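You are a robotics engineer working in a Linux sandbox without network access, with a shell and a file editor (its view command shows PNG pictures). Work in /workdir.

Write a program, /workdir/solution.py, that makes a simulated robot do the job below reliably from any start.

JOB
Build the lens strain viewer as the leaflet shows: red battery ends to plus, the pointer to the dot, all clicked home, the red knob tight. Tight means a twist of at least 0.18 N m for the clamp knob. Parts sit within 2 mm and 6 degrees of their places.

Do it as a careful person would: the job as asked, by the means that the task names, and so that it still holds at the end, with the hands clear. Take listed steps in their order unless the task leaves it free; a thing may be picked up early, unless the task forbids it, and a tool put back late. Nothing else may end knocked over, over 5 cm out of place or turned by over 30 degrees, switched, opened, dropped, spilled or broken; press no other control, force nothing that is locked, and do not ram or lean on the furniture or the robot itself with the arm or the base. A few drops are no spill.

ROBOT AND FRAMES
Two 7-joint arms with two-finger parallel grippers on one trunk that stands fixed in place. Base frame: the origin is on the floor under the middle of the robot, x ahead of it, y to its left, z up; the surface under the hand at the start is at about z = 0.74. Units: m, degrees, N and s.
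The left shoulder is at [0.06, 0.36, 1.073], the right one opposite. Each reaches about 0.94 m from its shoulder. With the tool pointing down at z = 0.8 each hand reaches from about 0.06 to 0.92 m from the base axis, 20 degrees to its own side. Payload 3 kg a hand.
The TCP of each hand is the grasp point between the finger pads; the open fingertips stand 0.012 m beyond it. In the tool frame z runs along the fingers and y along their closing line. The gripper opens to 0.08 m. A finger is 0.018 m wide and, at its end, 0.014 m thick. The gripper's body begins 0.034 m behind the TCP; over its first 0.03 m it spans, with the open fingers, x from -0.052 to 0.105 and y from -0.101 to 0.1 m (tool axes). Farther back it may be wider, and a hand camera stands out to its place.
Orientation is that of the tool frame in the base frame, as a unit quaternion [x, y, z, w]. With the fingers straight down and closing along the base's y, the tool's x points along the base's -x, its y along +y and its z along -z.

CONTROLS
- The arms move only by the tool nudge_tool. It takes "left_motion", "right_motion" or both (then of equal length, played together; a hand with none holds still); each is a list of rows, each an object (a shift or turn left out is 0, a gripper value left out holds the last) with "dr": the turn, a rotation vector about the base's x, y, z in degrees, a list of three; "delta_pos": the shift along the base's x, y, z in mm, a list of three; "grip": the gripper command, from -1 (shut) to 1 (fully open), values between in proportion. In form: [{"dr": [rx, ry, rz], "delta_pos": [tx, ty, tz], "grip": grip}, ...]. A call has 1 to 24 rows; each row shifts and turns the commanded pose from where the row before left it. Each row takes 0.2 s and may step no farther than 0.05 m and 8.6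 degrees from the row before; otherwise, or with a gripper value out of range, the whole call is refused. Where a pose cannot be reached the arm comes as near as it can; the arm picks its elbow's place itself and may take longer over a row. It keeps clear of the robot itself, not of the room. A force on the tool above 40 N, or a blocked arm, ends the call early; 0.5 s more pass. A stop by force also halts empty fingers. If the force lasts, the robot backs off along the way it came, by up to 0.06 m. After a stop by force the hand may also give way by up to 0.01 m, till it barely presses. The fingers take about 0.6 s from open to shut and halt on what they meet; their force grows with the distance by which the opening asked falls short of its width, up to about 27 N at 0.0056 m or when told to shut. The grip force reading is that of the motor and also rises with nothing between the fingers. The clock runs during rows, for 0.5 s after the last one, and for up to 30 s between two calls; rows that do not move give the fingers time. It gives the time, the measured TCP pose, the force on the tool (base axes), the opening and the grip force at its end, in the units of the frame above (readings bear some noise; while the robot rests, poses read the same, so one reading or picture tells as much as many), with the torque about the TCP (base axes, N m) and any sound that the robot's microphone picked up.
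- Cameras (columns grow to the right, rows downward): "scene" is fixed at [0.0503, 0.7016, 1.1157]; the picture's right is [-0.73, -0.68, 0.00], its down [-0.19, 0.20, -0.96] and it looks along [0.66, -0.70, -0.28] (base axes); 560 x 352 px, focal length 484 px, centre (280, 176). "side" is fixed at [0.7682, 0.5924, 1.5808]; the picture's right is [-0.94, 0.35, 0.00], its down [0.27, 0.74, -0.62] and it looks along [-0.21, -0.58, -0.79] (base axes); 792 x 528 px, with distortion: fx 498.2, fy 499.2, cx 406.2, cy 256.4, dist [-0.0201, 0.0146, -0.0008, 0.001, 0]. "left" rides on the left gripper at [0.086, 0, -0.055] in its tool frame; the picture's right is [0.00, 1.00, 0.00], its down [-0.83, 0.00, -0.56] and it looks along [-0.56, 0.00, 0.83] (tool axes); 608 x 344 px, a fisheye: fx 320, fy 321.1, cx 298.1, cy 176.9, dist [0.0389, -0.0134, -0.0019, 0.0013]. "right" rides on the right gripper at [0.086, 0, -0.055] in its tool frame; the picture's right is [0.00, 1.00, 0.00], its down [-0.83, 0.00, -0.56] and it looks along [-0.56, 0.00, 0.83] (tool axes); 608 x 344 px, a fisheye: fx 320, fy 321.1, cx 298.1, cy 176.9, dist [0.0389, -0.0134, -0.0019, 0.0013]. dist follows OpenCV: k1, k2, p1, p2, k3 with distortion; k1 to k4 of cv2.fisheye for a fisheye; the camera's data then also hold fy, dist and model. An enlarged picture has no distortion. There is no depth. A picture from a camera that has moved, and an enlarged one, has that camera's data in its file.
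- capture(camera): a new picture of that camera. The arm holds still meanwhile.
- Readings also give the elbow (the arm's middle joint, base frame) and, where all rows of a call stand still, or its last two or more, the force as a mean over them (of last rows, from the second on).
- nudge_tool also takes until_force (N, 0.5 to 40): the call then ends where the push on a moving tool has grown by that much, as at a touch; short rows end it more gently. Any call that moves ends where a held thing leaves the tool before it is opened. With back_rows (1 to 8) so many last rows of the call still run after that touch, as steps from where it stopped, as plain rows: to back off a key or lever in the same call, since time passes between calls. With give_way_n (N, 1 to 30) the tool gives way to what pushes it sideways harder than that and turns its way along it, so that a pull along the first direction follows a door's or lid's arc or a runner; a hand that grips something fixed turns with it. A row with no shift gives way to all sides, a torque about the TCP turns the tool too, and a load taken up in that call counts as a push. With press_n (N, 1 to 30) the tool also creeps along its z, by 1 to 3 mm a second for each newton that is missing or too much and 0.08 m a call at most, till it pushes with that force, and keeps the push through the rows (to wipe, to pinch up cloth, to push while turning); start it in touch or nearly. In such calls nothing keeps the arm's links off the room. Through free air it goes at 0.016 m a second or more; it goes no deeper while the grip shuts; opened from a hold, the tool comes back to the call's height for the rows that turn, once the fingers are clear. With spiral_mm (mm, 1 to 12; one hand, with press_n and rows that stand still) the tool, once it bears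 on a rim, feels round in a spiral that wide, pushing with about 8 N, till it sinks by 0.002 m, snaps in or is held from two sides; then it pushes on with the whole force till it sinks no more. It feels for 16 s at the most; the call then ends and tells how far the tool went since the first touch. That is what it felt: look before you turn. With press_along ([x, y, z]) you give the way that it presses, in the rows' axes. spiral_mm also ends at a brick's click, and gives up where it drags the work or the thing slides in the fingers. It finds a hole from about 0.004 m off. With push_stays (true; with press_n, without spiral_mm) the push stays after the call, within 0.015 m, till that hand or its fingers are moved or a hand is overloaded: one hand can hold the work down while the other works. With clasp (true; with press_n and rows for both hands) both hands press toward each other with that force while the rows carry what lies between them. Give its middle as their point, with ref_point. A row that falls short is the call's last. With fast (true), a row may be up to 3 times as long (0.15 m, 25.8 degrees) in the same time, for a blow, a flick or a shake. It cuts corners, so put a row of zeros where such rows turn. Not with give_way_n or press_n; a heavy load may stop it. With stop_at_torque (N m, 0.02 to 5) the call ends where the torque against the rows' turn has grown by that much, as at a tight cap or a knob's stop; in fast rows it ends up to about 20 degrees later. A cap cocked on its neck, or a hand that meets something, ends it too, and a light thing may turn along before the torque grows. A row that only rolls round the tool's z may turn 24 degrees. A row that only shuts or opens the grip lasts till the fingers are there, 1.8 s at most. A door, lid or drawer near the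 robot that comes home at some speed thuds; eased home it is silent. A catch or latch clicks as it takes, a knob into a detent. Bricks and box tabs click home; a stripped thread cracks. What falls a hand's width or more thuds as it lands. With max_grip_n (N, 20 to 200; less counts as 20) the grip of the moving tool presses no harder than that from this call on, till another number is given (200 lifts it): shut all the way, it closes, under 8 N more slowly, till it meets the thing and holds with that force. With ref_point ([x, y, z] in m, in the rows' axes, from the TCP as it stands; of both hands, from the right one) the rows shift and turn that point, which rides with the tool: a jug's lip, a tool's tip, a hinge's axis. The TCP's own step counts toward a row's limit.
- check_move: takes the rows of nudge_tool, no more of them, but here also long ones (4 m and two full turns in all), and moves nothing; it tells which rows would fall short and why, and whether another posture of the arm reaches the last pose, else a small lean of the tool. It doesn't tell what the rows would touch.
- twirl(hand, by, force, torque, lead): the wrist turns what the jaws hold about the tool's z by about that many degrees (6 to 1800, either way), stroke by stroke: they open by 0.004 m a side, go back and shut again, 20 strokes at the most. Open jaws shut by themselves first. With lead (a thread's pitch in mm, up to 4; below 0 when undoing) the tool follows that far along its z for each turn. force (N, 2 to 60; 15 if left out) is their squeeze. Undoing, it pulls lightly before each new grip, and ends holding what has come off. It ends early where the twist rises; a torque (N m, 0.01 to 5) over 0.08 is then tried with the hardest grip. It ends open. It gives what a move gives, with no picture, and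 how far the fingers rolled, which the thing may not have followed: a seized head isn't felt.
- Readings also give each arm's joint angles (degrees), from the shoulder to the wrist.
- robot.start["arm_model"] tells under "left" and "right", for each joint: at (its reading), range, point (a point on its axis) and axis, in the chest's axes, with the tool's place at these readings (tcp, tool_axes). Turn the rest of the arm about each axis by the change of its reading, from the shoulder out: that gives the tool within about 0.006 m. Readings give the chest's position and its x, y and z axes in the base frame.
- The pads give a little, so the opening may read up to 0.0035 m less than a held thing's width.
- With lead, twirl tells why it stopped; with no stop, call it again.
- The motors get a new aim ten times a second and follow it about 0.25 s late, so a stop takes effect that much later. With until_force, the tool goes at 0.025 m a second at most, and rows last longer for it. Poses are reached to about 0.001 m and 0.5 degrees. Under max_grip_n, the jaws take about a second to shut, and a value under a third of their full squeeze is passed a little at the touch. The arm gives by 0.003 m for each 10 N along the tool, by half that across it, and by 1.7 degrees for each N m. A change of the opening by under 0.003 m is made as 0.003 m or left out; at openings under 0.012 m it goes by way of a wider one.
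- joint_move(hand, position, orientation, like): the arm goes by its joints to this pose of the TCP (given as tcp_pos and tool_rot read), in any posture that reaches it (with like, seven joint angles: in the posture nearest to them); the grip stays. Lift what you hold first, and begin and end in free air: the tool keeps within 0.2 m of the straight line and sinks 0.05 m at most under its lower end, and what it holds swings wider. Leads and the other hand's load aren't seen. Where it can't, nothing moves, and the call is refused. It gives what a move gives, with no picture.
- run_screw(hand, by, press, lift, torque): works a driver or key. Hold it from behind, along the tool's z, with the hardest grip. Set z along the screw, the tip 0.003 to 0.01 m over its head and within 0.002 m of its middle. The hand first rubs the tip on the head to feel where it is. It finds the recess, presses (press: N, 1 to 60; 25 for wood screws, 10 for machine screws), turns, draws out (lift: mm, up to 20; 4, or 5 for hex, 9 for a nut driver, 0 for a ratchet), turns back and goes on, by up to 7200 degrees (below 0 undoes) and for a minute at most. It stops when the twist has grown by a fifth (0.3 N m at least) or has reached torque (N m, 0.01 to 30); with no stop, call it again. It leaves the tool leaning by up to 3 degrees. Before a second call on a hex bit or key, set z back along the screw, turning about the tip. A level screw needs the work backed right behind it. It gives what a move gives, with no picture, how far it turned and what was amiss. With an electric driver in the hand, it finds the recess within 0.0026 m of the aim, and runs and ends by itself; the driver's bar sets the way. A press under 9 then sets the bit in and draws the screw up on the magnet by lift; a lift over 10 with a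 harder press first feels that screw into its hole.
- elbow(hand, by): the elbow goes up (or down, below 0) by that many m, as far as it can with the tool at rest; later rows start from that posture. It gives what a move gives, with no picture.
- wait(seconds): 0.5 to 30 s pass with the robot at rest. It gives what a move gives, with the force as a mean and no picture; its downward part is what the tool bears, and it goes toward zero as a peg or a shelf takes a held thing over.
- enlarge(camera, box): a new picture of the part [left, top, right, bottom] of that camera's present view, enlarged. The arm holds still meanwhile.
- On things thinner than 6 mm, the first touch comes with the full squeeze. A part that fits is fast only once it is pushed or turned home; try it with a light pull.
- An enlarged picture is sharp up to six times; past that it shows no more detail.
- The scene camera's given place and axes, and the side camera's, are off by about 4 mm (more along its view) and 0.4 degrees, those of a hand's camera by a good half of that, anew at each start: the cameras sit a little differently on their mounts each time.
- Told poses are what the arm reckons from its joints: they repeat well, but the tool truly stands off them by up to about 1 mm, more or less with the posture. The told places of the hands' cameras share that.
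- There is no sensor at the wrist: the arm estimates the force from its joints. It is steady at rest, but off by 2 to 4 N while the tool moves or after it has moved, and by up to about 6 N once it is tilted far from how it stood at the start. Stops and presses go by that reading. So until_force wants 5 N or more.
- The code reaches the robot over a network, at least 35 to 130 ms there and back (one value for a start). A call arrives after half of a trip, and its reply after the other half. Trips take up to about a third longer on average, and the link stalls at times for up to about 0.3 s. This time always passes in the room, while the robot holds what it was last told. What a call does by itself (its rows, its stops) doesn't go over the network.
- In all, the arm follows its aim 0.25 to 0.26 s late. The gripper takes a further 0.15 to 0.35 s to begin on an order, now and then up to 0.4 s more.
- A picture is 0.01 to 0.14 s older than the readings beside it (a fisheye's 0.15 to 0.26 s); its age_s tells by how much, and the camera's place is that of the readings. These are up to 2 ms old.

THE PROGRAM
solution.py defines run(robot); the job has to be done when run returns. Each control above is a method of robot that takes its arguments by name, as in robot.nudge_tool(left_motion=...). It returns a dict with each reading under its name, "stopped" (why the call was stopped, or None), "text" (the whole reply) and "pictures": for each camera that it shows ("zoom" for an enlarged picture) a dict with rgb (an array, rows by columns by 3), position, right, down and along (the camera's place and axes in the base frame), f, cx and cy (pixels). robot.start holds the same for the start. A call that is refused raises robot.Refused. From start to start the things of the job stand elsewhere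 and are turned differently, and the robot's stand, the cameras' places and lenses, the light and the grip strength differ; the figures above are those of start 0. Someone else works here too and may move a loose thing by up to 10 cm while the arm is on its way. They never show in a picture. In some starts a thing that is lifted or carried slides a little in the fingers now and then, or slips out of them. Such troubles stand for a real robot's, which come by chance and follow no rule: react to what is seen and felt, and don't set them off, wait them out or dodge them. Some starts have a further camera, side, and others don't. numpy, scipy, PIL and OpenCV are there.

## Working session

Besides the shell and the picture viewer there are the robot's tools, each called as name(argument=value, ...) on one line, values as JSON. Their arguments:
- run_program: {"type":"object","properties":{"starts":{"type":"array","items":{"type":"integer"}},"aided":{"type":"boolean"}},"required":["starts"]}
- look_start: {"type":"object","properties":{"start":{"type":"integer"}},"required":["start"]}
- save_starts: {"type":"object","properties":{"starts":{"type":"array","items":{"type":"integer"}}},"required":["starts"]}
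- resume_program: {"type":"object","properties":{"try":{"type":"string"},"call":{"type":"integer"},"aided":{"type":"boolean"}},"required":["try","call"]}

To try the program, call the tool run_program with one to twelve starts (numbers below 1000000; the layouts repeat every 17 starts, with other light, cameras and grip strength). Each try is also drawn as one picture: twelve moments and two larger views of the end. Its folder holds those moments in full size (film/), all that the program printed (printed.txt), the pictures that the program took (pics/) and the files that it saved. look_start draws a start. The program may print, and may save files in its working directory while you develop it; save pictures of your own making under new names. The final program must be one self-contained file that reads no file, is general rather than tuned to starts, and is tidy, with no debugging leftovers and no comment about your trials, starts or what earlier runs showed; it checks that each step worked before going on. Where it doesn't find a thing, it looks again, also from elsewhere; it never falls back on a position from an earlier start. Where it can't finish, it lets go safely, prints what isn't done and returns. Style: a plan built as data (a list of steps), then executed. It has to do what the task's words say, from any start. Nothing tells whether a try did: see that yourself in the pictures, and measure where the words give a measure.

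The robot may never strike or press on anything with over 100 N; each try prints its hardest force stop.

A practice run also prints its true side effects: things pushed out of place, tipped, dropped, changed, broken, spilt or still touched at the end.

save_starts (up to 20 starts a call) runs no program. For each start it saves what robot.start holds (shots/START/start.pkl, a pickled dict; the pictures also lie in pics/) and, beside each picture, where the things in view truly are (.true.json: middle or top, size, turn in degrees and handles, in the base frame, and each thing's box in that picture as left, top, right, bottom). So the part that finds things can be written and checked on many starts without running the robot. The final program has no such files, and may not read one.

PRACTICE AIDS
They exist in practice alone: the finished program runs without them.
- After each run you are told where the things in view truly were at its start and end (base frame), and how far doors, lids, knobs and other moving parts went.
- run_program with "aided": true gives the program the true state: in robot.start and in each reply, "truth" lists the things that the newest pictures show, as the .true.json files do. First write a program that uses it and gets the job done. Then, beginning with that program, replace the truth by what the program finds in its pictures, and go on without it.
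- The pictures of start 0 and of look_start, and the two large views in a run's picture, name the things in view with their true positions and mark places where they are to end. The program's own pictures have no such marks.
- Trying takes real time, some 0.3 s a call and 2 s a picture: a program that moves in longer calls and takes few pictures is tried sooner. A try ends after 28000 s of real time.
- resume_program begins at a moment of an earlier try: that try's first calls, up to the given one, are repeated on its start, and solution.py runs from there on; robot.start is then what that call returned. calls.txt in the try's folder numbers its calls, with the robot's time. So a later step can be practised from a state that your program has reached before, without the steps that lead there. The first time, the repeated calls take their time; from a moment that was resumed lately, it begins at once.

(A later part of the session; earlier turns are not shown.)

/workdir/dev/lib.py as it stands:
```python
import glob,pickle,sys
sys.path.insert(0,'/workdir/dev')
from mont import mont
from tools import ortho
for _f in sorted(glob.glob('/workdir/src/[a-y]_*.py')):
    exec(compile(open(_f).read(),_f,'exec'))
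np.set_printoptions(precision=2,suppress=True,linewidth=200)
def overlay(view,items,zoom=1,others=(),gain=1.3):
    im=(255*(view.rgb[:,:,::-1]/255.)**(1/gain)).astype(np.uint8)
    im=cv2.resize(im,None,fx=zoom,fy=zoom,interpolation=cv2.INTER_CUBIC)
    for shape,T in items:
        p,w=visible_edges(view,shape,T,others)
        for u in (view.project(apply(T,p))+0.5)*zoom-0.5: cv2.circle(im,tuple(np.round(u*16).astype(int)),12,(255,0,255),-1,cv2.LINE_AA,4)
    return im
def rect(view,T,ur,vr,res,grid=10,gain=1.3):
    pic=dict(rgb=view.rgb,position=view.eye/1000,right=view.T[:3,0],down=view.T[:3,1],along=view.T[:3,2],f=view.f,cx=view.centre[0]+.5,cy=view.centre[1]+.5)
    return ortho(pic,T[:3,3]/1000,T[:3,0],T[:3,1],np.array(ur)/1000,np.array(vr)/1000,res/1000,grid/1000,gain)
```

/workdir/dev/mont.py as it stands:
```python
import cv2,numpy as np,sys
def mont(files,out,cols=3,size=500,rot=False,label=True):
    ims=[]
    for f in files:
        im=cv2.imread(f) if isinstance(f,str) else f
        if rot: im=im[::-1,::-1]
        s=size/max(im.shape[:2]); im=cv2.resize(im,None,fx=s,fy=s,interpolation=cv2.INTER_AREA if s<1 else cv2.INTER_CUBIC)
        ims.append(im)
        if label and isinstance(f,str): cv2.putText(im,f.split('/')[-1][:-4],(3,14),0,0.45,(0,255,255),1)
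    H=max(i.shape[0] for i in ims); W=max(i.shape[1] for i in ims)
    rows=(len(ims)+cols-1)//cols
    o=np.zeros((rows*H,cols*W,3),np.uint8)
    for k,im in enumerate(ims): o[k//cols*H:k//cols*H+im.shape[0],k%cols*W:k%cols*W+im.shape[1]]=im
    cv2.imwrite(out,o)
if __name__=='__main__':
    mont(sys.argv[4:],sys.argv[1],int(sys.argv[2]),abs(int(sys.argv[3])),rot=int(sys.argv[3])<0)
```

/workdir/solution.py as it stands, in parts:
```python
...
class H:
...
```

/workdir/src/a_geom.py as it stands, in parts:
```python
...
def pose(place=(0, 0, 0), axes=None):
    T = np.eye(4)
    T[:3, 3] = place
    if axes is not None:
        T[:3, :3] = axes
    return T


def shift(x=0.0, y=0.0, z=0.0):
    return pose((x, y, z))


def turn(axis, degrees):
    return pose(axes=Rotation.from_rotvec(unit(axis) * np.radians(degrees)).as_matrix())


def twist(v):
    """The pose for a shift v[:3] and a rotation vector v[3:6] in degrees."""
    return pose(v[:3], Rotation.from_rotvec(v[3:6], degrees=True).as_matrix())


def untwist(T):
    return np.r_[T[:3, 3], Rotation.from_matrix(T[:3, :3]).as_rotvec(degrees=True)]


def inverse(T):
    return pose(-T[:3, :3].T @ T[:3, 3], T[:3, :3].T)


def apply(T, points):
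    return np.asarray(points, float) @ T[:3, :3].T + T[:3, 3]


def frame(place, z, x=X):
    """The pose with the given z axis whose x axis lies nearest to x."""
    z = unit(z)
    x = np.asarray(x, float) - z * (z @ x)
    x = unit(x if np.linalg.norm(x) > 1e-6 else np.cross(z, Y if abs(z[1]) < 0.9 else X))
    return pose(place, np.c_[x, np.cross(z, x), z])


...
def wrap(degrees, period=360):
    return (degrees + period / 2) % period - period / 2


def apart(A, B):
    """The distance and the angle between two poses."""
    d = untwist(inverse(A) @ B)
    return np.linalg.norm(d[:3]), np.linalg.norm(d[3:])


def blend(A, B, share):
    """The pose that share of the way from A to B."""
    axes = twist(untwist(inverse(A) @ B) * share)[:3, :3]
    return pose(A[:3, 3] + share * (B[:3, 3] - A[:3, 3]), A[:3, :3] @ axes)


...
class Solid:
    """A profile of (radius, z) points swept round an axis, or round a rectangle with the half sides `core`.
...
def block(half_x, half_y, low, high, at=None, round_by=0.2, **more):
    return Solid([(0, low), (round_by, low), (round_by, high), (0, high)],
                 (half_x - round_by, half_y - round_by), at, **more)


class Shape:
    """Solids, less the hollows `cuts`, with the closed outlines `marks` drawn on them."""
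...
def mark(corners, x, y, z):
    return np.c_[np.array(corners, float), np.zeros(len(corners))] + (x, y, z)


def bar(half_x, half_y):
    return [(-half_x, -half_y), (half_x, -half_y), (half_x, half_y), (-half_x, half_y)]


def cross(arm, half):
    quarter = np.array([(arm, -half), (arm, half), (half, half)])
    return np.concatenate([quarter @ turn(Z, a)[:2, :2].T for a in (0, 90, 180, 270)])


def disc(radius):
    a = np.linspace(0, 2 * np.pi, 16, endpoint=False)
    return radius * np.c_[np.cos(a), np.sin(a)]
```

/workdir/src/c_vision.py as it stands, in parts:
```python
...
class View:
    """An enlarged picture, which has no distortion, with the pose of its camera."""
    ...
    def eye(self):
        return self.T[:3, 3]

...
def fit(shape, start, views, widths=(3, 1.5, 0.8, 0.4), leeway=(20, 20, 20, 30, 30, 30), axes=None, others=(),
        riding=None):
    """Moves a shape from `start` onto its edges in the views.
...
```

```bash
cd /workdir; cat > dev/he.py <<'E'
from lib import *
d,V=pickle.load(open('/workdir/dev/h.pkl','rb'))
a=np.radians(34.22); M0=frame([86,0,-55],[-np.sin(a),0,np.cos(a)],Y)
for k in range(4):
    vs=V[6*k:6*k+6]; C=vs[0][3]
    for fixz,fs in ((None,0),(None,1),(776,1)):
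        def res(x):
            M=twist(x[:6]); Hh=shift(C[0]+x[6],C[1]+x[7],776+(x[8] if fixz is None else 0))@turn(Z,x[9]); r=[]
            for told,T,h,_,rd in vs:
                tool=told@inverse(M0); tool[:3,3]=np.array(rd[h+'_tcp_pos'])*1000
                rel=inverse(told)@T; rel[2,3]*=1+fs*x[10]/100
                T2=tool@M0@M@rel
                e=untwist(inverse(Hh)@T2); r+=list(e/[0.4,0.4,0.4,0.1,0.1,0.07])
            return np.r_[r,x[:6]/[2,2,2.5,.25,.25,.25],x[8]/100,x[10]/5]
        s=least_squares(res,np.zeros(11)); cov=np.sqrt(np.diag(np.linalg.inv(s.jac.T@s.jac)))
        print(vs[0][2],s.x,'cost %.1f'%s.cost)
        if k==0: print('+-',cov)
    print((res(s.x)[:36].reshape(6,6)*[0.4,0.4,0.4,0.1,0.1,0.07])[:,:3].ravel())
E
python3 dev/he.py
```

```text
left [-0.37  2.36 -0.46  0.03 -0.19  0.15  0.32 -0.36  2.69 -0.02  0.  ] cost 4.1
+- [0.35 0.46 0.93 0.04 0.07 0.16 0.22 0.22 1.   0.17 5.  ]
left [-0.37  2.33 -0.63  0.03 -0.19  0.15  0.31 -0.36  2.62 -0.02  0.1 ] cost 4.1
+- [0.35 0.48 1.09 0.04 0.07 0.16 0.22 0.22 1.03 0.17 0.34]
left [-0.5   1.31  1.26  0.02 -0.17  0.09  0.22 -0.4  -0.    0.04  0.31] cost 7.3
+- [  0.35   0.26   0.79   0.04   0.07   0.15   0.22   0.22 100.     0.16   0.33]
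[-0.72 -0.02 -0.05  0.67  0.05  0.2   0.09 -0.12  0.05  0.12  0.08 -0.15  0.09  0.14  0.15 -0.25 -0.14  0.2 ]
right [-0.18 -0.79 -2.83 -0.34 -0.05  0.   -0.15  0.1   2.32 -0.02  0.  ] cost 3.2
right [-0.18 -0.82 -2.99 -0.34 -0.05  0.   -0.16  0.1   2.25 -0.02  0.1 ] cost 3.1
right [-0.05 -1.69 -1.38 -0.35 -0.07  0.07 -0.24  0.14  0.   -0.09  0.28] cost 5.5
[-0.6  -0.06  0.06  0.63  0.03  0.22  0.07  0.05 -0.16  0.06 -0.04  0.09  0.02 -0.22  0.06 -0.19  0.25  0.07]
left [ 1.6  -0.83  0.14  0.1  -0.13 -0.07 -0.1  -0.03  2.15 -0.09  0.  ] cost 2.5
left [ 1.6  -0.83  0.11  0.1  -0.13 -0.07 -0.11 -0.03  2.15 -0.09  0.02] cost 2.5
left [ 1.55 -1.61  1.61  0.1  -0.13 -0.07 -0.21 -0.08 -0.   -0.09  0.22] cost 5.6
[-0.69 -0.1   0.01  0.54  0.27  0.38  0.06 -0.11 -0.08  0.05  0.06  0.09  0.14  0.08 -0.04 -0.09 -0.21  0.09]
right [ 2.04 -0.79  2.02 -0.18  0.09  0.17 -0.18  0.24  2.41  0.11  0.  ] cost 3.4
right [ 2.06 -0.85  1.36 -0.18  0.09  0.17 -0.2   0.25  2.3   0.11  0.35] cost 3.2
right [ 2.11 -1.69  2.97 -0.18  0.09  0.17 -0.31  0.31 -0.    0.11  0.57] cost 6.7
[-0.61 -0.03  0.2   0.54 -0.19  0.32  0.11  0.03 -0.23 -0.07  0.13 -0.04  0.22  0.09  0.04 -0.18 -0.03  0.21]
```

```bash
cd /workdir
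cat > src/b_models.py <<'E'

# ---------------------------------------------------------------- the kit

def housing_shape():
    body = Solid([(0, -36), (7, -36), (8.4, -34.7), (8.4, -1.3), (7.1, 0), (0, 0)], (60.6, 81.6))
    socket = Solid([(0, 0), (19.1, 0), (19.1, 6.7), (18.1, 7.7), (0, 7.7)], at=shift(31), lines=(1,))
    shaft = block(2.3, 3, 0, 10, shift(31, -66), outline=False)
    marks = [mark(disc(2), 14, -66, 0), mark(bar(6.15, 6.15), 31, 68, -1.3), mark(bar(24.9, 54.2), -37, 0, -1.3)]
    for x, z in ((-3, 0), (-19.5, -22.9), (-54.5, -22.9)):
        marks += [mark(cross(4.5, 0.8), x, y, z) for y in (-45.15, 12.2)]
        marks += [mark(bar(0.8, 3.5), x, y, z) for y in (45.15, -12.2)]
    cuts = [block(25.2, 54.5, -23, 20, shift(-37)), block(6.4, 6.4, -20, 20, shift(31, 68))]
    return Shape([body, socket, shaft], cuts, marks, step=2.5)


HOUSING = housing_shape()
E
cat > dev/arm0.py <<'E'

LENS = frame((86, 0, -55), (-0.5624, 0, 0.8269), Y)
def down(place, yaw=0, pitch=0, roll=0):
    return shift(*place) @ turn(Z, yaw) @ turn(Y, pitch) @ turn(X, roll) @ turn(Y, 180)
def aimed(P, dist, yaw, pitch):
    T = down((0,0,0), yaw, pitch)
    return shift(*(np.array(P) - apply(T @ LENS, (0, 0, dist)))) @ T
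LOG=[]
class Rig:
    def __init__(s, robot):
        s.robot, s.read = robot, robot.start
        s.mount={'left':np.eye(4),'right':np.eye(4)}
    def tool(s,h):
        return pose(np.array(s.read[h+'_tcp_pos'])*1000, Rotation.from_quat(s.read[h+'_tool_rot']).as_matrix())
    def rows(s,h,rows,**kw):
        s.read=s.robot.nudge_tool(**{h+'_motion':rows},**kw); return s.read
    def go(s,h,T,step=40,still=0,**kw):
        T0=s.tool(h); d=T[:3,3]-T0[:3,3]; rv=Rotation.from_matrix(T[:3,:3]@T0[:3,:3].T).as_rotvec(degrees=True)
        n=int(max(1,np.ceil(np.linalg.norm(d)/step),np.ceil(np.linalg.norm(rv)/8)))
        rows=[{'delta_pos':list(d/n),'dr':list(rv/n)}]*n+[{'delta_pos':[0,0,0]}]*still
        for i in range(0,len(rows),24):
            s.rows(h,rows[i:i+24],**kw)
            if s.read['stopped']: print('STOP',s.read['stopped']); break
        return s.read
    def via(s,h,T,z=980):
        A=s.tool(h); A[2,3]=max(z,A[2,3]); B=T.copy(); B[2,3]=max(z,B[2,3])
        s.go(h,A); s.go(h,B); s.go(h,T,still=1)
    def grip(s,h,mm,**kw):
        return s.rows(h,[{'grip':float(np.clip(mm/40-1,-1,1))}]*2,**kw)
    def show(s,h,tag=''):
        r=s.read; print(tag,r['clock'],r['stopped'],r[h+'_tcp_pos'],r[h+'_tool_rot'],r[h+'_force'],r[h+'_moment'],r[h+'_finger_gap'],r[h+'_finger_force'],{k:v for k,v in r.items() if not k.startswith(('left','right','chest','text','pictures','truth','clock','stopped'))})
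    def look(s,h,P,radius,tag=''):
        pic=s.robot.start['pictures'][h]
        p=apply(inverse(s.tool(h)@LENS),P); r=np.hypot(*p[:2])+1e-9; th=np.arctan2(r,p[2])
        td=th*(1+sum(k*th**(2*i+2) for i,k in enumerate(pic['dist'])))
        u,v=pic['cx']+pic['f']*td*p[0]/r, pic['cy']+pic['fy']*td*p[1]/r
        half=pic['f']*np.arctan(radius/np.linalg.norm(p)); v=np.clip(v,3,341); hv=min(half,v,344-v)
        rep=s.robot.enlarge(camera=h,box=[float(x) for x in (max(0,u-half),v-hv,min(608,u+half),v+hv)])
        pic=dict(rep['pictures']['zoom']); tool=View(pic).told@inverse(LENS); tool[:3,3]=s.tool(h)[:3,3]
        pic['position']=(tool@LENS)[:3,3]/1000
        LOG.append(dict(tag=tag,cam=h,pic=pic,mount=s.mount[h],read={k:v for k,v in s.read.items() if k not in('pictures','text')},truth=rep.get('truth')))
        s.truth=rep.get('truth')
        return View(pic,s.mount[h])
    def calibrate(s,h,H):
        sg=1 if h=='left' else -1; seen=[]; home=s.tool(h)
        for d,yaw,pitch in [(230,0,34),(200,0,0),(220,-110*sg,30),(220,50*sg,10)]:
            s.via(h,aimed(H[:3,3],d,yaw,pitch),980); v=s.look(h,H[:3,3],125,'housing')
            T,sh=fit(HOUSING,H,[v],(8,5,3,1.5,0.8,0.5)); seen.append((v.told,inverse(v.told)@T))
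        def res(x):
            G=H@shift(*x[6:9])@turn(Z,x[9])
            return np.concatenate([untwist(inverse(G)@c@twist(x[:6])@rel)/[.3,.3,.3,.1,.1,.07] for c,rel in seen]+[x[:6]/[2,2,2.5,.25,.25,.25],x[8:9]/0.5])
        r=least_squares(res,np.zeros(10)); print('calib',h,r.x.round(2),r.cost)
        s.mount[h]=twist(r.x[:6]); s.via(h,home)
        return H@shift(*r.x[6:9])@turn(Z,r.x[9])
def dump():
    import pickle; pickle.dump(LOG,open('log.pkl','wb'))
E
cat src/a_geom.py src/b_models.py src/c_vision.py dev/arm0.py > solution.py; cat >> solution.py <<'E'
def run(robot):
    np.set_printoptions(precision=2,suppress=True,linewidth=200)
    g=Rig(robot); TT={t['name']:t for t in robot.start['truth']}
    C=np.array(TT['viewer housing']['centre'])*1000; H=shift(C[0],C[1],778)
    for d in [0,0,0.3,0.3,0.3,1,-1,-0.3,-0.3,5,0,0,-5]:
        a=g.tool('right'); g.rows('right',[{'delta_pos':[d,d,d]}]); print(d,g.tool('right')[:3,3]-a[:3,3],g.read['clock'])
    for h in ('left','right'): g.calibrate(h,H)
    P=np.array([500,0,1080.])
    for name,h,gz,w in [('dimmer knob','right',4,24),('clamp knob','right',9,28),('diffuser cup','right',15,46),('teal filter ring','right',11,55),('yellow filter ring','right',10,52),('eyepiece','right',9,48),('lamp module','right',4,26),('battery','left',7,14),('battery cover','left',14,7),('filter arm','left',9,24),('square column','left',44,10)]:
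        t=TT[name]; c=np.array(t['centre'])*1000; o='left' if h=='right' else 'right'; sg=1 if h=='left' else -1
        if name=='dimmer knob': gz=10
        yaw=0 if h=='right' else wrap(t['yaw']+10,180)-10
        G=down(c+[0,0,gz],yaw)
        g.via(o,down([500,-350*sg,1080]))
        g.grip(h,w+14); g.via(h,G@shift(z=-50)); g.look(h,c,60 if h=='left' else 40,'pre '+name)
        g.go(h,G,10,until_force=15); g.grip(h,0); g.show(h,name); G=g.tool(h)
        g.go(h,G@shift(z=-40),10,still=1); g.look(h,apply(g.tool(h),(0,0,8)),60 if h=='left' else 40,'own '+name)
        Q=P+[0,60*sg,0]
        g.via(h,down(Q,-45*sg)); q=Q-[0,0,gz]
        for elev in (0,-35):
            look=np.array([0,sg*np.cos(np.radians(elev)),-np.sin(np.radians(elev))])
            cam=frame(q-look*(190 if name!='square column' else 230),look,np.cross(look,Z))
            A=cam@inverse(LENS)
            if A[2,0]*0+A[:3,0]@Z<0: A=cam@turn(Z,180)@inverse(LENS)
            if elev<0:
                A=frame(q-look*190,look,np.cross(look,Z))
                A=min((A@turn(Z,k)@inverse(LENS) for k in (0,90,180,270)),key=lambda T:-T[2,0])
            if elev==0:
                g.go(o,shift(0,-100*sg,0)@A); g.go(o,A,still=1); g.look(o,q,35 if h=='right' else 75,'side '+name)
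                g.go(h,down(Q,0),still=1); g.look(o,q,35 if h=='right' else 75,'side2 '+name)
            else:
                g.go(h,down(Q,0,0,-45*sg),still=1); g.look(o,apply(g.tool(h),(0,0,gz)),35 if h=='right' else 75,'under '+name)
        g.go(o,shift(0,-100*sg,0)@g.tool(o)); g.go(h,down(Q,0))
        g.via(o,down([500,-350*sg,1080]))
        g.via(h,G@shift(z=-30),1050); g.go(h,G,10,until_force=8); g.grip(h,w+10); g.go(h,G@shift(z=-60))
    dump()
E
```

```text
(no output)
```

run_program(starts=[8], aided=true)

```text
start 8: the program crashed; ended at 407 s after 300 calls; force stops 1, the hardest at 58 N; side effects: none; picture: runs/007_start8/film.png
truly, at the start (base frame, m): diffuser cup middle [0.5, -0.228, 0.766], turned -151.0 degrees; teal filter ring middle [0.678, -0.387, 0.758], turned 148.0 degrees; filter arm middle [0.654, 0.303, 0.771], turned -90.0 degrees; yellow filter ring middle [0.496, -0.342, 0.761], turned 0.0 degrees; eyepiece middle [0.593, -0.37, 0.766], turned 167.0 degrees; battery middle [0.517, 0.164, 0.759], turned -41.0 degrees; battery middle [0.596, 0.18, 0.759], turned -66.0 degrees; battery cover middle [0.563, 0.311, 0.761], turned -90.0 degrees; lamp module middle [0.771, -0.21, 0.751], turned -159.0 degrees; square column middle [0.649, 0.181, 0.821], turned -90.0 degrees; clamp knob middle [0.602, -0.265, 0.759], turned -118.0 degrees; dimmer knob middle [0.668, -0.254, 0.76], turned -24.0 degrees; right strain viewer parts board middle [0.595, -0.279, 0.75], turned -93.0 degrees; left strain viewer parts board middle [0.579, 0.261, 0.755], turned -90.0 degrees; viewer housing middle [0.629, 0.005, 0.764], turned -90.0 degrees
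truly, at the end (base frame, m): diffuser cup middle [0.5, -0.228, 0.766], turned -151.0 degrees; teal filter ring middle [0.678, -0.387, 0.758], turned 148.0 degrees; filter arm middle [0.654, 0.303, 0.771], turned -90.0 degrees; yellow filter ring middle [0.496, -0.342, 0.761], turned 0.0 degrees; eyepiece middle [0.593, -0.37, 0.766], turned 167.0 degrees; battery middle [0.518, 0.164, 0.759], turned -41.0 degrees; battery middle [0.595, 0.18, 0.759], turned -66.0 degrees; battery cover middle [0.563, 0.311, 0.761], turned -90.0 degrees; lamp module middle [0.772, -0.209, 0.751], turned -159.0 degrees; square column middle [0.649, 0.181, 0.821], turned -90.0 degrees; clamp knob middle [0.602, -0.265, 0.759], turned -118.0 degrees; dimmer knob middle [0.668, -0.254, 0.76], turned -24.0 degrees; right strain viewer parts board middle [0.595, -0.279, 0.75], turned -93.0 degrees; viewer housing middle [0.629, 0.005, 0.764], turned -90.0 degrees; strain viewer leaflet middle [0.915, -0.061, 0.873], turned -99.0 degrees; left strain viewer parts board middle [0.579, 0.261, 0.755], turned -90.0 degrees
1.1334] [0.029, 1.0, -0.006, -0.006] [-1.0, 0.8, 0.2] [-0.06, -0.1, 0.3] 0.0 22.2 {'the right forearm leant on something, up to 6 N': '', 'hardest press of base, trunk or arm so far': '53 N', 'stops so far': 26}
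STOP stopped in row 4 (right hand): the arm was blocked (forearm on something outside); the commanded pose is now the measured one
lamp module 348.3 None [0.7708, -0.2094, 0.7551] [0.0, 1.0, 0.0, 0.0] [0.0, 0.8, 1.3] [-0.1, -0.28, 0.11] 0.025 29.1 {'hardest press of base, trunk or arm so far': '53 N', 'stops so far': 27}
STOP stopped in row 4 (right hand): the arm was blocked (forearm on something outside); the commanded pose is now the measured one
STOP stopped in row 5 (right hand): the arm was blocked; the commanded pose is now the measured one
STOP stopped in row 2 (right hand): the arm was blocked; the commanded pose is now the measured one
STOP stopped in row 6 (left hand): the force on the tool passed its limit at 58 N (the readings are from after the stop); the commanded pose is now the measured one
STOP stopped in row 2 (left hand): the force on the tool changed by as much as was asked; the commanded pose now lies on the row's line, as far along as the tool got
battery 398.1 None [0.5968, 0.1802, 0.8378] [0.544, 0.839, 0.003, 0.001] [0.2, 0.3, 3.9] [0.02, -0.37, 0.08] 0.0 22.3 {'hardest press of base, trunk or arm so far': '53 N', 'stops so far': '31, the hardest at 58 N'}
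STOP stopped in row 2 (right hand): the arm was blocked; the commanded pose is now the measured one
STOP stopped in row 3 (right hand): the arm was blocked; the commanded pose is now the measured one
Traceback (most recent call last):
  File "solution.py", line 468, in run
    g.go(o,shift(0,-100*sg,0)@A); g.go(o,A,still=1); g.look(o,q,35 if h=='right' else 75,'side '+name)
                                                     ~~~~~~^^^^^^^^^^^^^^^^^^^^^^^^^^^^^^^^^^^^^^^^^^^
  File "solution.py", line 421, in look
    rep=s.robot.enlarge(camera=h,box=[float(x) for x in (max(0,u-half),v-hv,min(608,u+half),v+hv)])
Refused: 695.6308898061543 is not a number from 0 to 608
```

```bash
cd /workdir; cut -c1-330 runs/007_start8/printed.txt | head -40
```

```text
0 [0. 0. 0.] 0.8
0 [0. 0. 0.] 1.7
0.3 [0. 0. 0.] 2.5
0.3 [1.  0.3 1.1] 3.4
0.3 [0. 0. 0.] 4.3
1 [0.5 1.3 0.8] 5.1
-1 [-0.8 -0.2 -1. ] 6.0
-0.3 [-0.1  0.   0.1] 6.9
-0.3 [-0.7 -1.3 -1. ] 7.7
5 [5.  5.6 5.5] 8.6
0 [ 0.  -0.1 -0.2] 9.4
0 [0. 0. 0.] 10.3
-5 [-4.6 -5.4 -5.5] 11.2
calib left [ 0.59  2.51  1.34 -0.1   0.05  0.03 -0.09 -0.16  0.04  0.03] 4.6664718580385225
calib right [-1.52  1.67  1.33 -0.1  -0.11 -0.07 -0.34 -0.31 -0.02  0.08] 3.094236931647397
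STOP stopped in row 6 (right hand): the arm was blocked (upper arm on something outside); the commanded pose is now the measured one
STOP stopped in row 2 (right hand): the arm was blocked (upper arm on something outside); the commanded pose is now the measured one
STOP stopped in row 2 (right hand): the arm was blocked; the commanded pose is now the measured one
STOP stopped in row 2 (right hand): the arm was blocked (forearm on something outside); the commanded pose is now the measured one
STOP stopped in row 2 (right hand): the arm was blocked (forearm on something outside); the commanded pose is now the measured one
STOP stopped in row 2 (right hand): the arm was blocked (forearm on something outside); the commanded pose is now the measured one
dimmer knob 76.3 None [0.5762, -0.1085, 1.0347] [0.165, 0.986, 0.014, -0.029] [0.0, 0.5, 0.2] [-0.2, -0.12, 0.27] 0.0 22.3 {'hardest press of base, trunk or arm so far': '40 N', 'stops so far': 6}
STOP stopped in row 3 (right hand): the arm was blocked (upper arm on something outside); the commanded pose is now the measured one
STOP stopped in row 3 (right hand): the arm was blocked (forearm on something outside); the commanded pose is now the measured one
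STOP stopped in row 2 (right hand): the arm was blocked (forearm on something outside); the commanded pose is now the measured one
STOP stopped in row 4 (right hand): the arm was blocked (forearm on something outside); the commanded pose is now the measured one
clamp knob 123.3 None [0.5827, -0.1145, 1.0312] [0.106, 0.994, 0.003, -0.019] [0.3, 0.3, 0.1] [-0.08, 0.1, 0.17] 0.0 18.0 {'hardest press of base, trunk or arm so far': '46 N', 'stops so far': 10}
STOP stopped in row 3 (right hand): the arm was blocked (upper arm on something outside); the commanded pose is now the measured one
STOP stopped in row 3 (right hand): the arm was blocked (forearm on something outside); the commanded pose is now the measured one
STOP stopped in row 2 (right hand): the arm was blocked (forearm on something outside); the commanded pose is now the measured one
STOP stopped in row 3 (right hand): the arm was blocked (forearm on something outside); the commanded pose is now the measured one
diffuser cup 168.6 None [0.5589, -0.103, 1.0385] [0.069, 0.998, 0.0, -0.011] [0.2, 0.8, 0.6] [-0.16, 0.03, 0.03] 0.0 20.2 {'hardest press of base, trunk or arm so far': '46 N', 'stops so far': 14}
STOP stopped in row 3 (right hand): the arm was blocked (upper arm on something outside); the commanded pose is now the measured one
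STOP stopped in row 3 (right hand): the arm was blocked (forearm on something outside); the commanded pose is now the measured one
STOP stopped in row 2 (right hand): the arm was blocked (forearm on something outside); the commanded pose is now the measured one
STOP stopped in row 2 (right hand): the arm was blocked (forearm on something outside); the commanded pose is now the measured one
teal filter ring 213.4 None [0.5766, -0.1319, 1.0668] [0.045, 0.999, -0.003, -0.01] [-0.5, 0.1, 1.0] [0.03, 0.11, 0.39] 0.0 22.3 {'the right forearm leant on something, up to 27 N': '', 'hardest press of base, trunk or arm so far': '53 N', 'stops so far': 18}
STOP stopped in row 3 (right hand): the arm was blocked (forearm on something outside); the commanded pose is now the measured one
STOP stopped in row 2 (right hand): the arm was blocked (forearm on something outside); the commanded pose is now the measured one
STOP stopped in row 2 (right hand): the arm was blocked (forearm on something outside); the commanded pose is now the measured one
```

View /workdir/runs/007_start8/film.png

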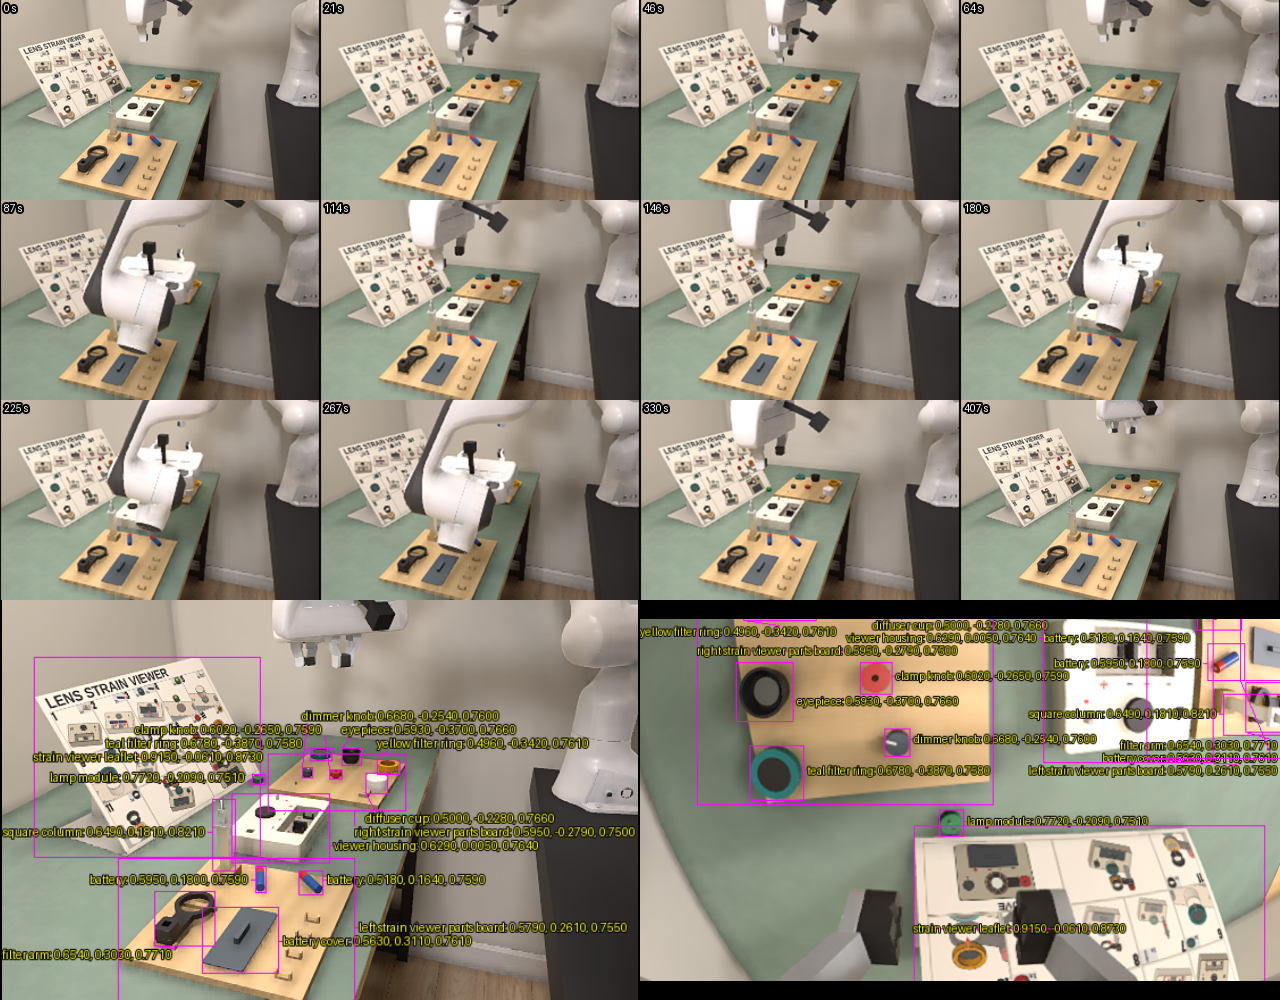

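```bash
cd /workdir; python3 - <<'E'
import sys; sys.path.insert(0,'/workdir/dev')
from lib import *
for run in ('0','13'):
  for e in pickle.load(open(f'runs/006_start{run}/log.pkl','rb')):
    if e['tag']=='fing': continue
    h=e['cam']; st=e['read']
    print(h,st[h+'_tcp_pos'],st[h+'_joint angles'],st[h+'_elbow'])
ims=[]
for s in (0,10):
    st=pickle.load(open(f'shots/{s}/start.pkl','rb'))
    v=View(st['pictures']['side'])
    ims.append(rect(v,shift(0,0,740),(200,1400),(-900,700),2,100,1))
cv2.imwrite('pics/m.png',np.hstack(ims))
E
```

```text
left [0.681, 0.0453, 0.9991] [19.4, 63.2, 13.0, 28.3, 1.0, 114.1, 28.2] [0.3541, 0.2369, 1.1442]
left [0.6523, 0.0045, 0.8809] [21.9, 37.7, 10.8, 93.3, -8.9, 49.6, 36.3] [0.293, 0.2501, 1.2732]
left [0.6649, 0.0283, 0.9298] [16.7, 39.6, 17.6, 81.7, -16.9, 69.8, -21.4] [0.304, 0.261, 1.2659]
left [0.6886, 0.0299, 0.9285] [11.5, 40.4, 24.1, 83.7, -28.4, 63.2, -65.0] [0.31, 0.275, 1.2651]
left [0.6599, -0.0158, 0.9297] [25.2, 37.6, 6.1, 85.1, 7.1, 59.3, 76.0] [0.2899, 0.2432, 1.2731]
left [0.6993, 0.0047, 0.8534] [20.6, 65.2, 13.0, 46.2, -2.3, 86.8, 28.5] [0.3539, 0.23, 1.1321]
right [0.6808, -0.0446, 0.9981] [20.1, 63.9, 11.1, 27.0, 2.5, 114.6, 28.1] [0.3551, -0.235, 1.1391]
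right [0.6522, 0.0057, 0.8811] [24.3, 38.3, 8.9, 92.0, -7.2, 49.8, 35.8] [0.292, -0.242, 1.2702]
right [0.6651, -0.0182, 0.9286] [19.0, 40.6, 15.8, 79.9, -15.8, 70.3, -21.6] [0.304, -0.252, 1.2609]
right [0.6881, -0.0212, 0.9288] [15.0, 40.7, 20.6, 82.2, -26.1, 63.5, -65.9] [0.3081, -0.2629, 1.2618]
right [0.6611, 0.0255, 0.9286] [26.6, 39.0, 5.1, 82.8, 7.5, 60.4, 77.0] [0.2908, -0.2361, 1.2669]
right [0.6991, 0.0049, 0.8544] [25.7, 82.9, 9.5, 12.8, 0.1, 102.1, 28.3] [0.3459, -0.2079, 1.0309]
left [0.4996, 0.1573, 1.0935] [-4.2, 15.1, 2.5, 140.2, 103.8, 120.5, 28.8] [0.2221, 0.3681, 1.3568]
left [0.5, 0.1553, 1.0934] [-4.1, 15.6, 2.8, 140.1, 104.3, 121.0, 28.6] [0.224, 0.368, 1.3551]
left [0.5187, 0.0556, 0.9266] [17.4, 28.4, 12.4, 100.1, 10.5, 82.2, 25.8] [0.266, 0.2767, 1.3129]
left [0.4529, 0.0549, 0.8814] [22.3, 10.4, 15.2, 137.8, -5.6, 32.4, 41.9] [0.177, 0.289, 1.3689]
left [0.4647, 0.0781, 0.9287] [21.3, 7.3, 14.8, 130.8, -7.6, 51.6, -18.7] [0.1628, 0.297, 1.3759]
left [0.4886, 0.0804, 0.9291] [20.5, 7.4, 14.8, 132.0, -16.2, 44.6, -62.7] [0.165, 0.2978, 1.376]
left [0.4613, 0.0338, 0.9294] [22.8, 7.3, 14.2, 132.6, 12.4, 41.6, 77.2] [0.1621, 0.2951, 1.3759]
left [0.499, 0.0548, 0.853] [19.7, 25.5, 12.6, 116.8, 6.3, 55.5, 28.0] [0.25, 0.273, 1.3239]
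right [0.5189, 0.0544, 0.9269] [25.0, 38.9, 14.3, 83.6, 11.3, 85.6, 34.9] [0.288, -0.231, 1.2689]
right [0.4531, 0.0553, 0.8797] [33.5, 20.5, 13.1, 122.6, -7.6, 37.6, 51.8] [0.2048, -0.2418, 1.341]
right [0.4643, 0.0315, 0.9288] [27.8, 18.3, 17.9, 115.4, -9.8, 57.1, -8.5] [0.2021, -0.256, 1.3481]
right [0.4874, 0.029, 0.9286] [24.6, 18.6, 20.8, 116.6, -20.2, 51.9, -52.1] [0.2059, -0.2609, 1.3481]
right [0.4615, 0.0762, 0.9289] [34.8, 17.8, 11.0, 118.2, 9.4, 43.7, 88.7] [0.1929, -0.248, 1.349]
right [0.4988, 0.0548, 0.8531] [27.9, 34.7, 13.7, 101.9, 6.0, 59.6, 36.4] [0.268, -0.2279, 1.2869]
left [0.4989, 0.1578, 1.0945] [-0.4, 15.0, -1.4, 140.5, 104.7, 121.7, 29.5] [0.221, 0.3629, 1.357]
left [0.4991, 0.1559, 1.0938] [-0.2, 15.2, -1.3, 140.2, 104.5, 121.6, 29.0] [0.2229, 0.3629, 1.3561]
```

View /workdir/pics/m.png

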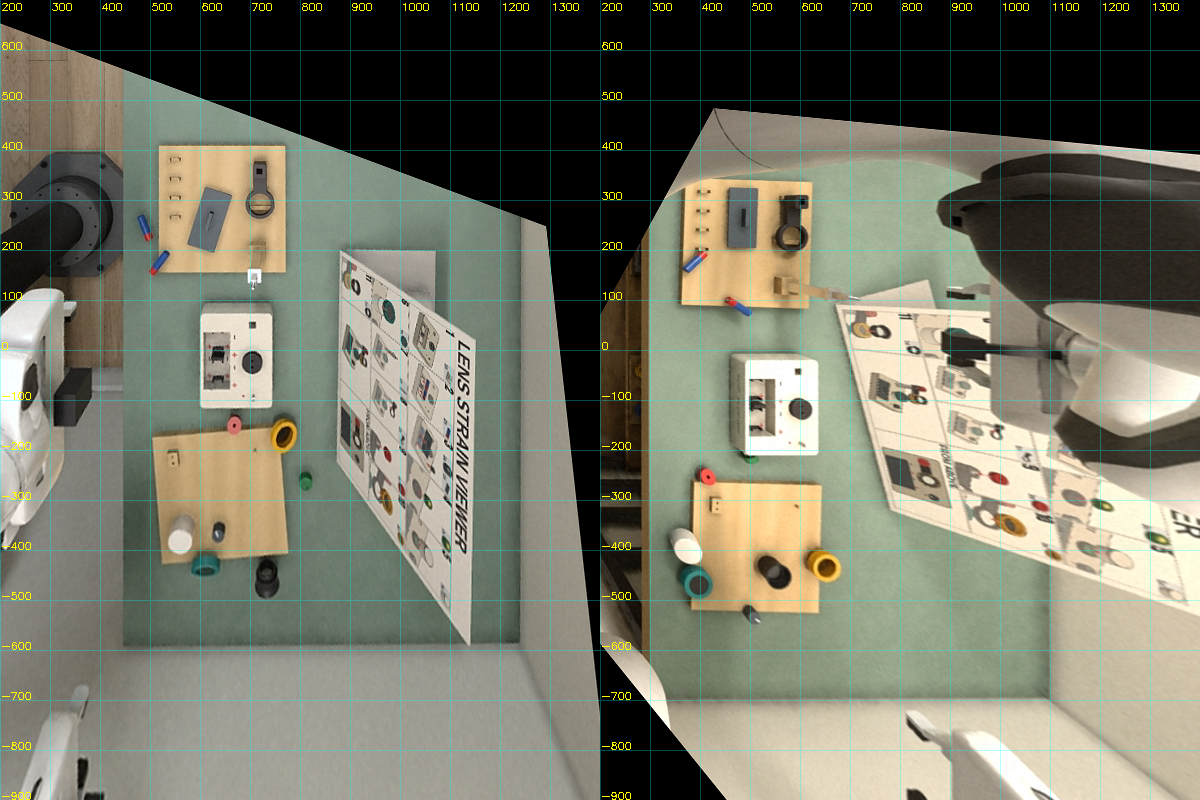

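```bash
cd /workdir; cat src/a_geom.py src/b_models.py src/c_vision.py dev/arm0.py > solution.py; cat >> solution.py <<'E'
def run(robot):
    np.set_printoptions(precision=2,suppress=True,linewidth=200)
    g=Rig(robot); H=shift(629,5,778); h='right'; sg=-1; home=g.tool(h)
    def slow(T):
        A=g.tool(h); d,a=apart(A,T); n=int(max(1,np.ceil(d/120),np.ceil(a/30)))
        for i in range(n):
            g.go(h,blend(A,T,(i+1)/n)); r=g.read
            print(r[h+'_tcp_pos'],r[h+'_joint angles'],r[h+'_elbow'],r['stopped'] or '')
            if r[h+'_elbow'][1]<-0.45: raise SystemExit
    def via(T):
        A=g.tool(h); A[2,3]=max(980,A[2,3]); B=T.copy(); B[2,3]=max(980,B[2,3]); slow(A); slow(B); slow(T); print()
    try:
        for d,yaw,pitch in [(230,0,34),(200,0,0),(220,-110*sg,30),(220,50*sg,10)]:
            via(aimed(H[:3,3],d,yaw,pitch))
        via(home)
    except SystemExit: pass
    print(robot.elbow(hand=h,by=0.1)['text'])
E
```

```text
(no output)
```

run_program(starts=[8])

```text
start 8: the program ran to its end; ended at 34 s after 25 calls; force stops 0; side effects: none; picture: runs/008_start8/film.png
truly, at the start (base frame, m): diffuser cup middle [0.5, -0.228, 0.766], turned -151.0 degrees; teal filter ring middle [0.678, -0.387, 0.758], turned 148.0 degrees; filter arm middle [0.654, 0.303, 0.771], turned -90.0 degrees; yellow filter ring middle [0.496, -0.342, 0.761], turned 0.0 degrees; eyepiece middle [0.593, -0.37, 0.766], turned 167.0 degrees; battery middle [0.517, 0.164, 0.759], turned -41.0 degrees; battery middle [0.596, 0.18, 0.759], turned -66.0 degrees; battery cover middle [0.563, 0.311, 0.761], turned -90.0 degrees; lamp module middle [0.771, -0.21, 0.751], turned -159.0 degrees; square column middle [0.649, 0.181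, 0.821], turned -90.0 degrees; clamp knob middle [0.602, -0.265, 0.759], turned -118.0 degrees; dimmer knob middle [0.668, -0.254, 0.76], turned -24.0 degrees; right strain viewer parts board middle [0.595, -0.279, 0.75], turned -93.0 degrees; left strain viewer parts board middle [0.579, 0.261, 0.755], turned -90.0 degrees; viewer housing middle [0.629, 0.005, 0.764], turned -90.0 degrees
truly, at the end (base frame, m): diffuser cup middle [0.5, -0.228, 0.766], turned -151.0 degrees; teal filter ring middle [0.678, -0.387, 0.758], turned 148.0 degrees; filter arm middle [0.654, 0.303, 0.771], turned -90.0 degrees; yellow filter ring middle [0.496, -0.342, 0.761], turned 0.0 degrees; eyepiece middle [0.593, -0.37, 0.766], turned 167.0 degrees; battery middle [0.517, 0.164, 0.759], turned -41.0 degrees; battery middle [0.596, 0.18, 0.759], turned -66.0 degrees; battery cover middle [0.563, 0.311, 0.761], turned -90.0 degrees; lamp module middle [0.771, -0.21, 0.751], turned -159.0 degrees; square column middle [0.649, 0.181, 0.821], turned -90.0 degrees; clamp knob middle [0.602, -0.265, 0.759], turned -118.0 degrees; dimmer knob middle [0.668, -0.254, 0.76], turned -24.0 degrees; viewer housing middle [0.629, 0.005, 0.764], turned -90.0 degrees; right strain viewer parts board middle [0.595, -0.279, 0.75], turned -93.0 degrees; left strain viewer parts board middle [0.579, 0.261, 0.755], turned -90.0 degrees; strain viewer leaflet middle [0.91, -0.061, 0.873], turned -100.0 degrees
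.4, 13.1, 27.6, 4.0, 115.3, 31.0] [0.3511, -0.2241, 1.131] 
[0.6306, -0.0055, 0.979] [5.1, 40.4, 34.2, 78.4, -12.4, 80.5, 38.7] [0.312, -0.291, 1.2692] 
[0.6019, 0.0053, 0.9808] [-11.7, 35.8, 54.9, 98.8, -33.0, 62.9, 53.9] [0.2922, -0.3391, 1.3011] 
[0.602, 0.0065, 0.8889] [-8.3, 43.4, 49.3, 101.0, -39.5, 54.6, 57.4] [0.323, -0.3349, 1.266] 

[0.6024, 0.005, 0.9799] [-11.4, 35.4, 54.2, 99.0, -31.9, 62.3, 53.2] [0.291, -0.3379, 1.302] 
[0.6064, 0.0133, 0.9796] [-16.0, 66.0, 83.1, 85.2, -65.3, 94.6, 39.6] [0.3638, -0.362, 1.1929] 
[0.6065, 0.013, 0.9795] [-16.1, 66.0, 83.0, 85.3, -65.4, 94.5, 39.8] [0.3638, -0.362, 1.1929] 
[0.6065, 0.013, 0.9794] [-16.1, 66.0, 83.0, 85.3, -65.4, 94.5, 39.8] [0.3638, -0.362, 1.1929] 
[0.6065, 0.013, 0.9794] [-16.1, 66.0, 83.0, 85.3, -65.4, 94.5, 39.8] [0.3638, -0.362, 1.1929] 
[0.6065, 0.013, 0.9794] [-16.1, 66.0, 83.0, 85.3, -65.4, 94.5, 39.8] [0.3638, -0.362, 1.1929] 
[0.6065, 0.013, 0.9794] [-16.1, 66.0, 83.0, 85.3, -65.4, 94.5, 39.8] [0.3638, -0.362, 1.1929] 
[0.6065, 0.013, 0.9794] [-16.1, 66.0, 83.0, 85.3, -65.4, 94.5, 39.8] [0.3638, -0.362, 1.1929] 

[0.6065, 0.0129, 0.9804] [-16.0, 65.9, 83.1, 85.2, -65.3, 94.6, 39.8] [0.3638, -0.362, 1.1929] 
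[0.611, 0.014, 0.9805] [-17.4, 66.2, 82.5, 84.5, -60.7, 91.2, 63.2] [0.3639, -0.3702, 1.191] 
[0.6147, 0.0157, 0.9796] [-19.8, 66.7, 82.7, 86.1, -58.3, 86.4, 87.3] [0.3649, -0.3831, 1.188] 
[0.6197, 0.0157, 0.9803] [-23.4, 65.9, 82.2, 90.1, -56.3, 78.8, 111.9] [0.3609, -0.401, 1.1919] 
[0.6187, 0.0173, 0.9098] [-22.2, 69.9, 77.2, 91.8, -60.4, 73.6, 112.6] [0.3711, -0.4002, 1.1649] 

[0.6188, 0.0173, 0.9798] [-22.8, 65.7, 82.0, 89.7, -56.2, 79.3, 112.0] [0.3617, -0.3981, 1.193] 
[0.5923, -0.0736, 1.0167] [-39.9, 62.8, 91.1, 103.8, -56.9, 83.3, 95.6] [0.3279, -0.476, 1.2189] 
clock: 33.6
left_tcp_pos: [0.5345, 0.1456, 1.0823]
left_tool_rot: [0.0, 1.0, 0.0, 0.0]
left_force: [-1.3, 0.0, -2.0]
left_moment: [-0.08, -0.41, -0.15]
left_finger_gap: 0.08
left_finger_force: 0.1
left_joint angles: [19.3, -5.0, 4.9, 122.7, 0.5, 62.3, 24.0]
left_elbow: [0.1089, 0.335, 1.3952]
right_tcp_pos: [0.5923, -0.0737, 1.0169]
right_tool_rot: [0.287, 0.956, 0.023, -0.052]
right_force: [-1.0, 1.7, 0.4]
right_moment: [-0.24, -0.27, 0.18]
right_finger_gap: 0.08
right_finger_force: 0.1
right_joint angles: [-34.6, 34.0, 71.2, 106.8, -28.4, 65.9, 79.9]
right_elbow: [0.2682, -0.409, 1.3203]
chest position: [-0.0001, 0.0003, 1.0732]
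chest axes: [[1.0, 0.0, 0.0002], [0.0, 1.0, -0.0003], [-0.0002, 0.0003, 1.0]]
```

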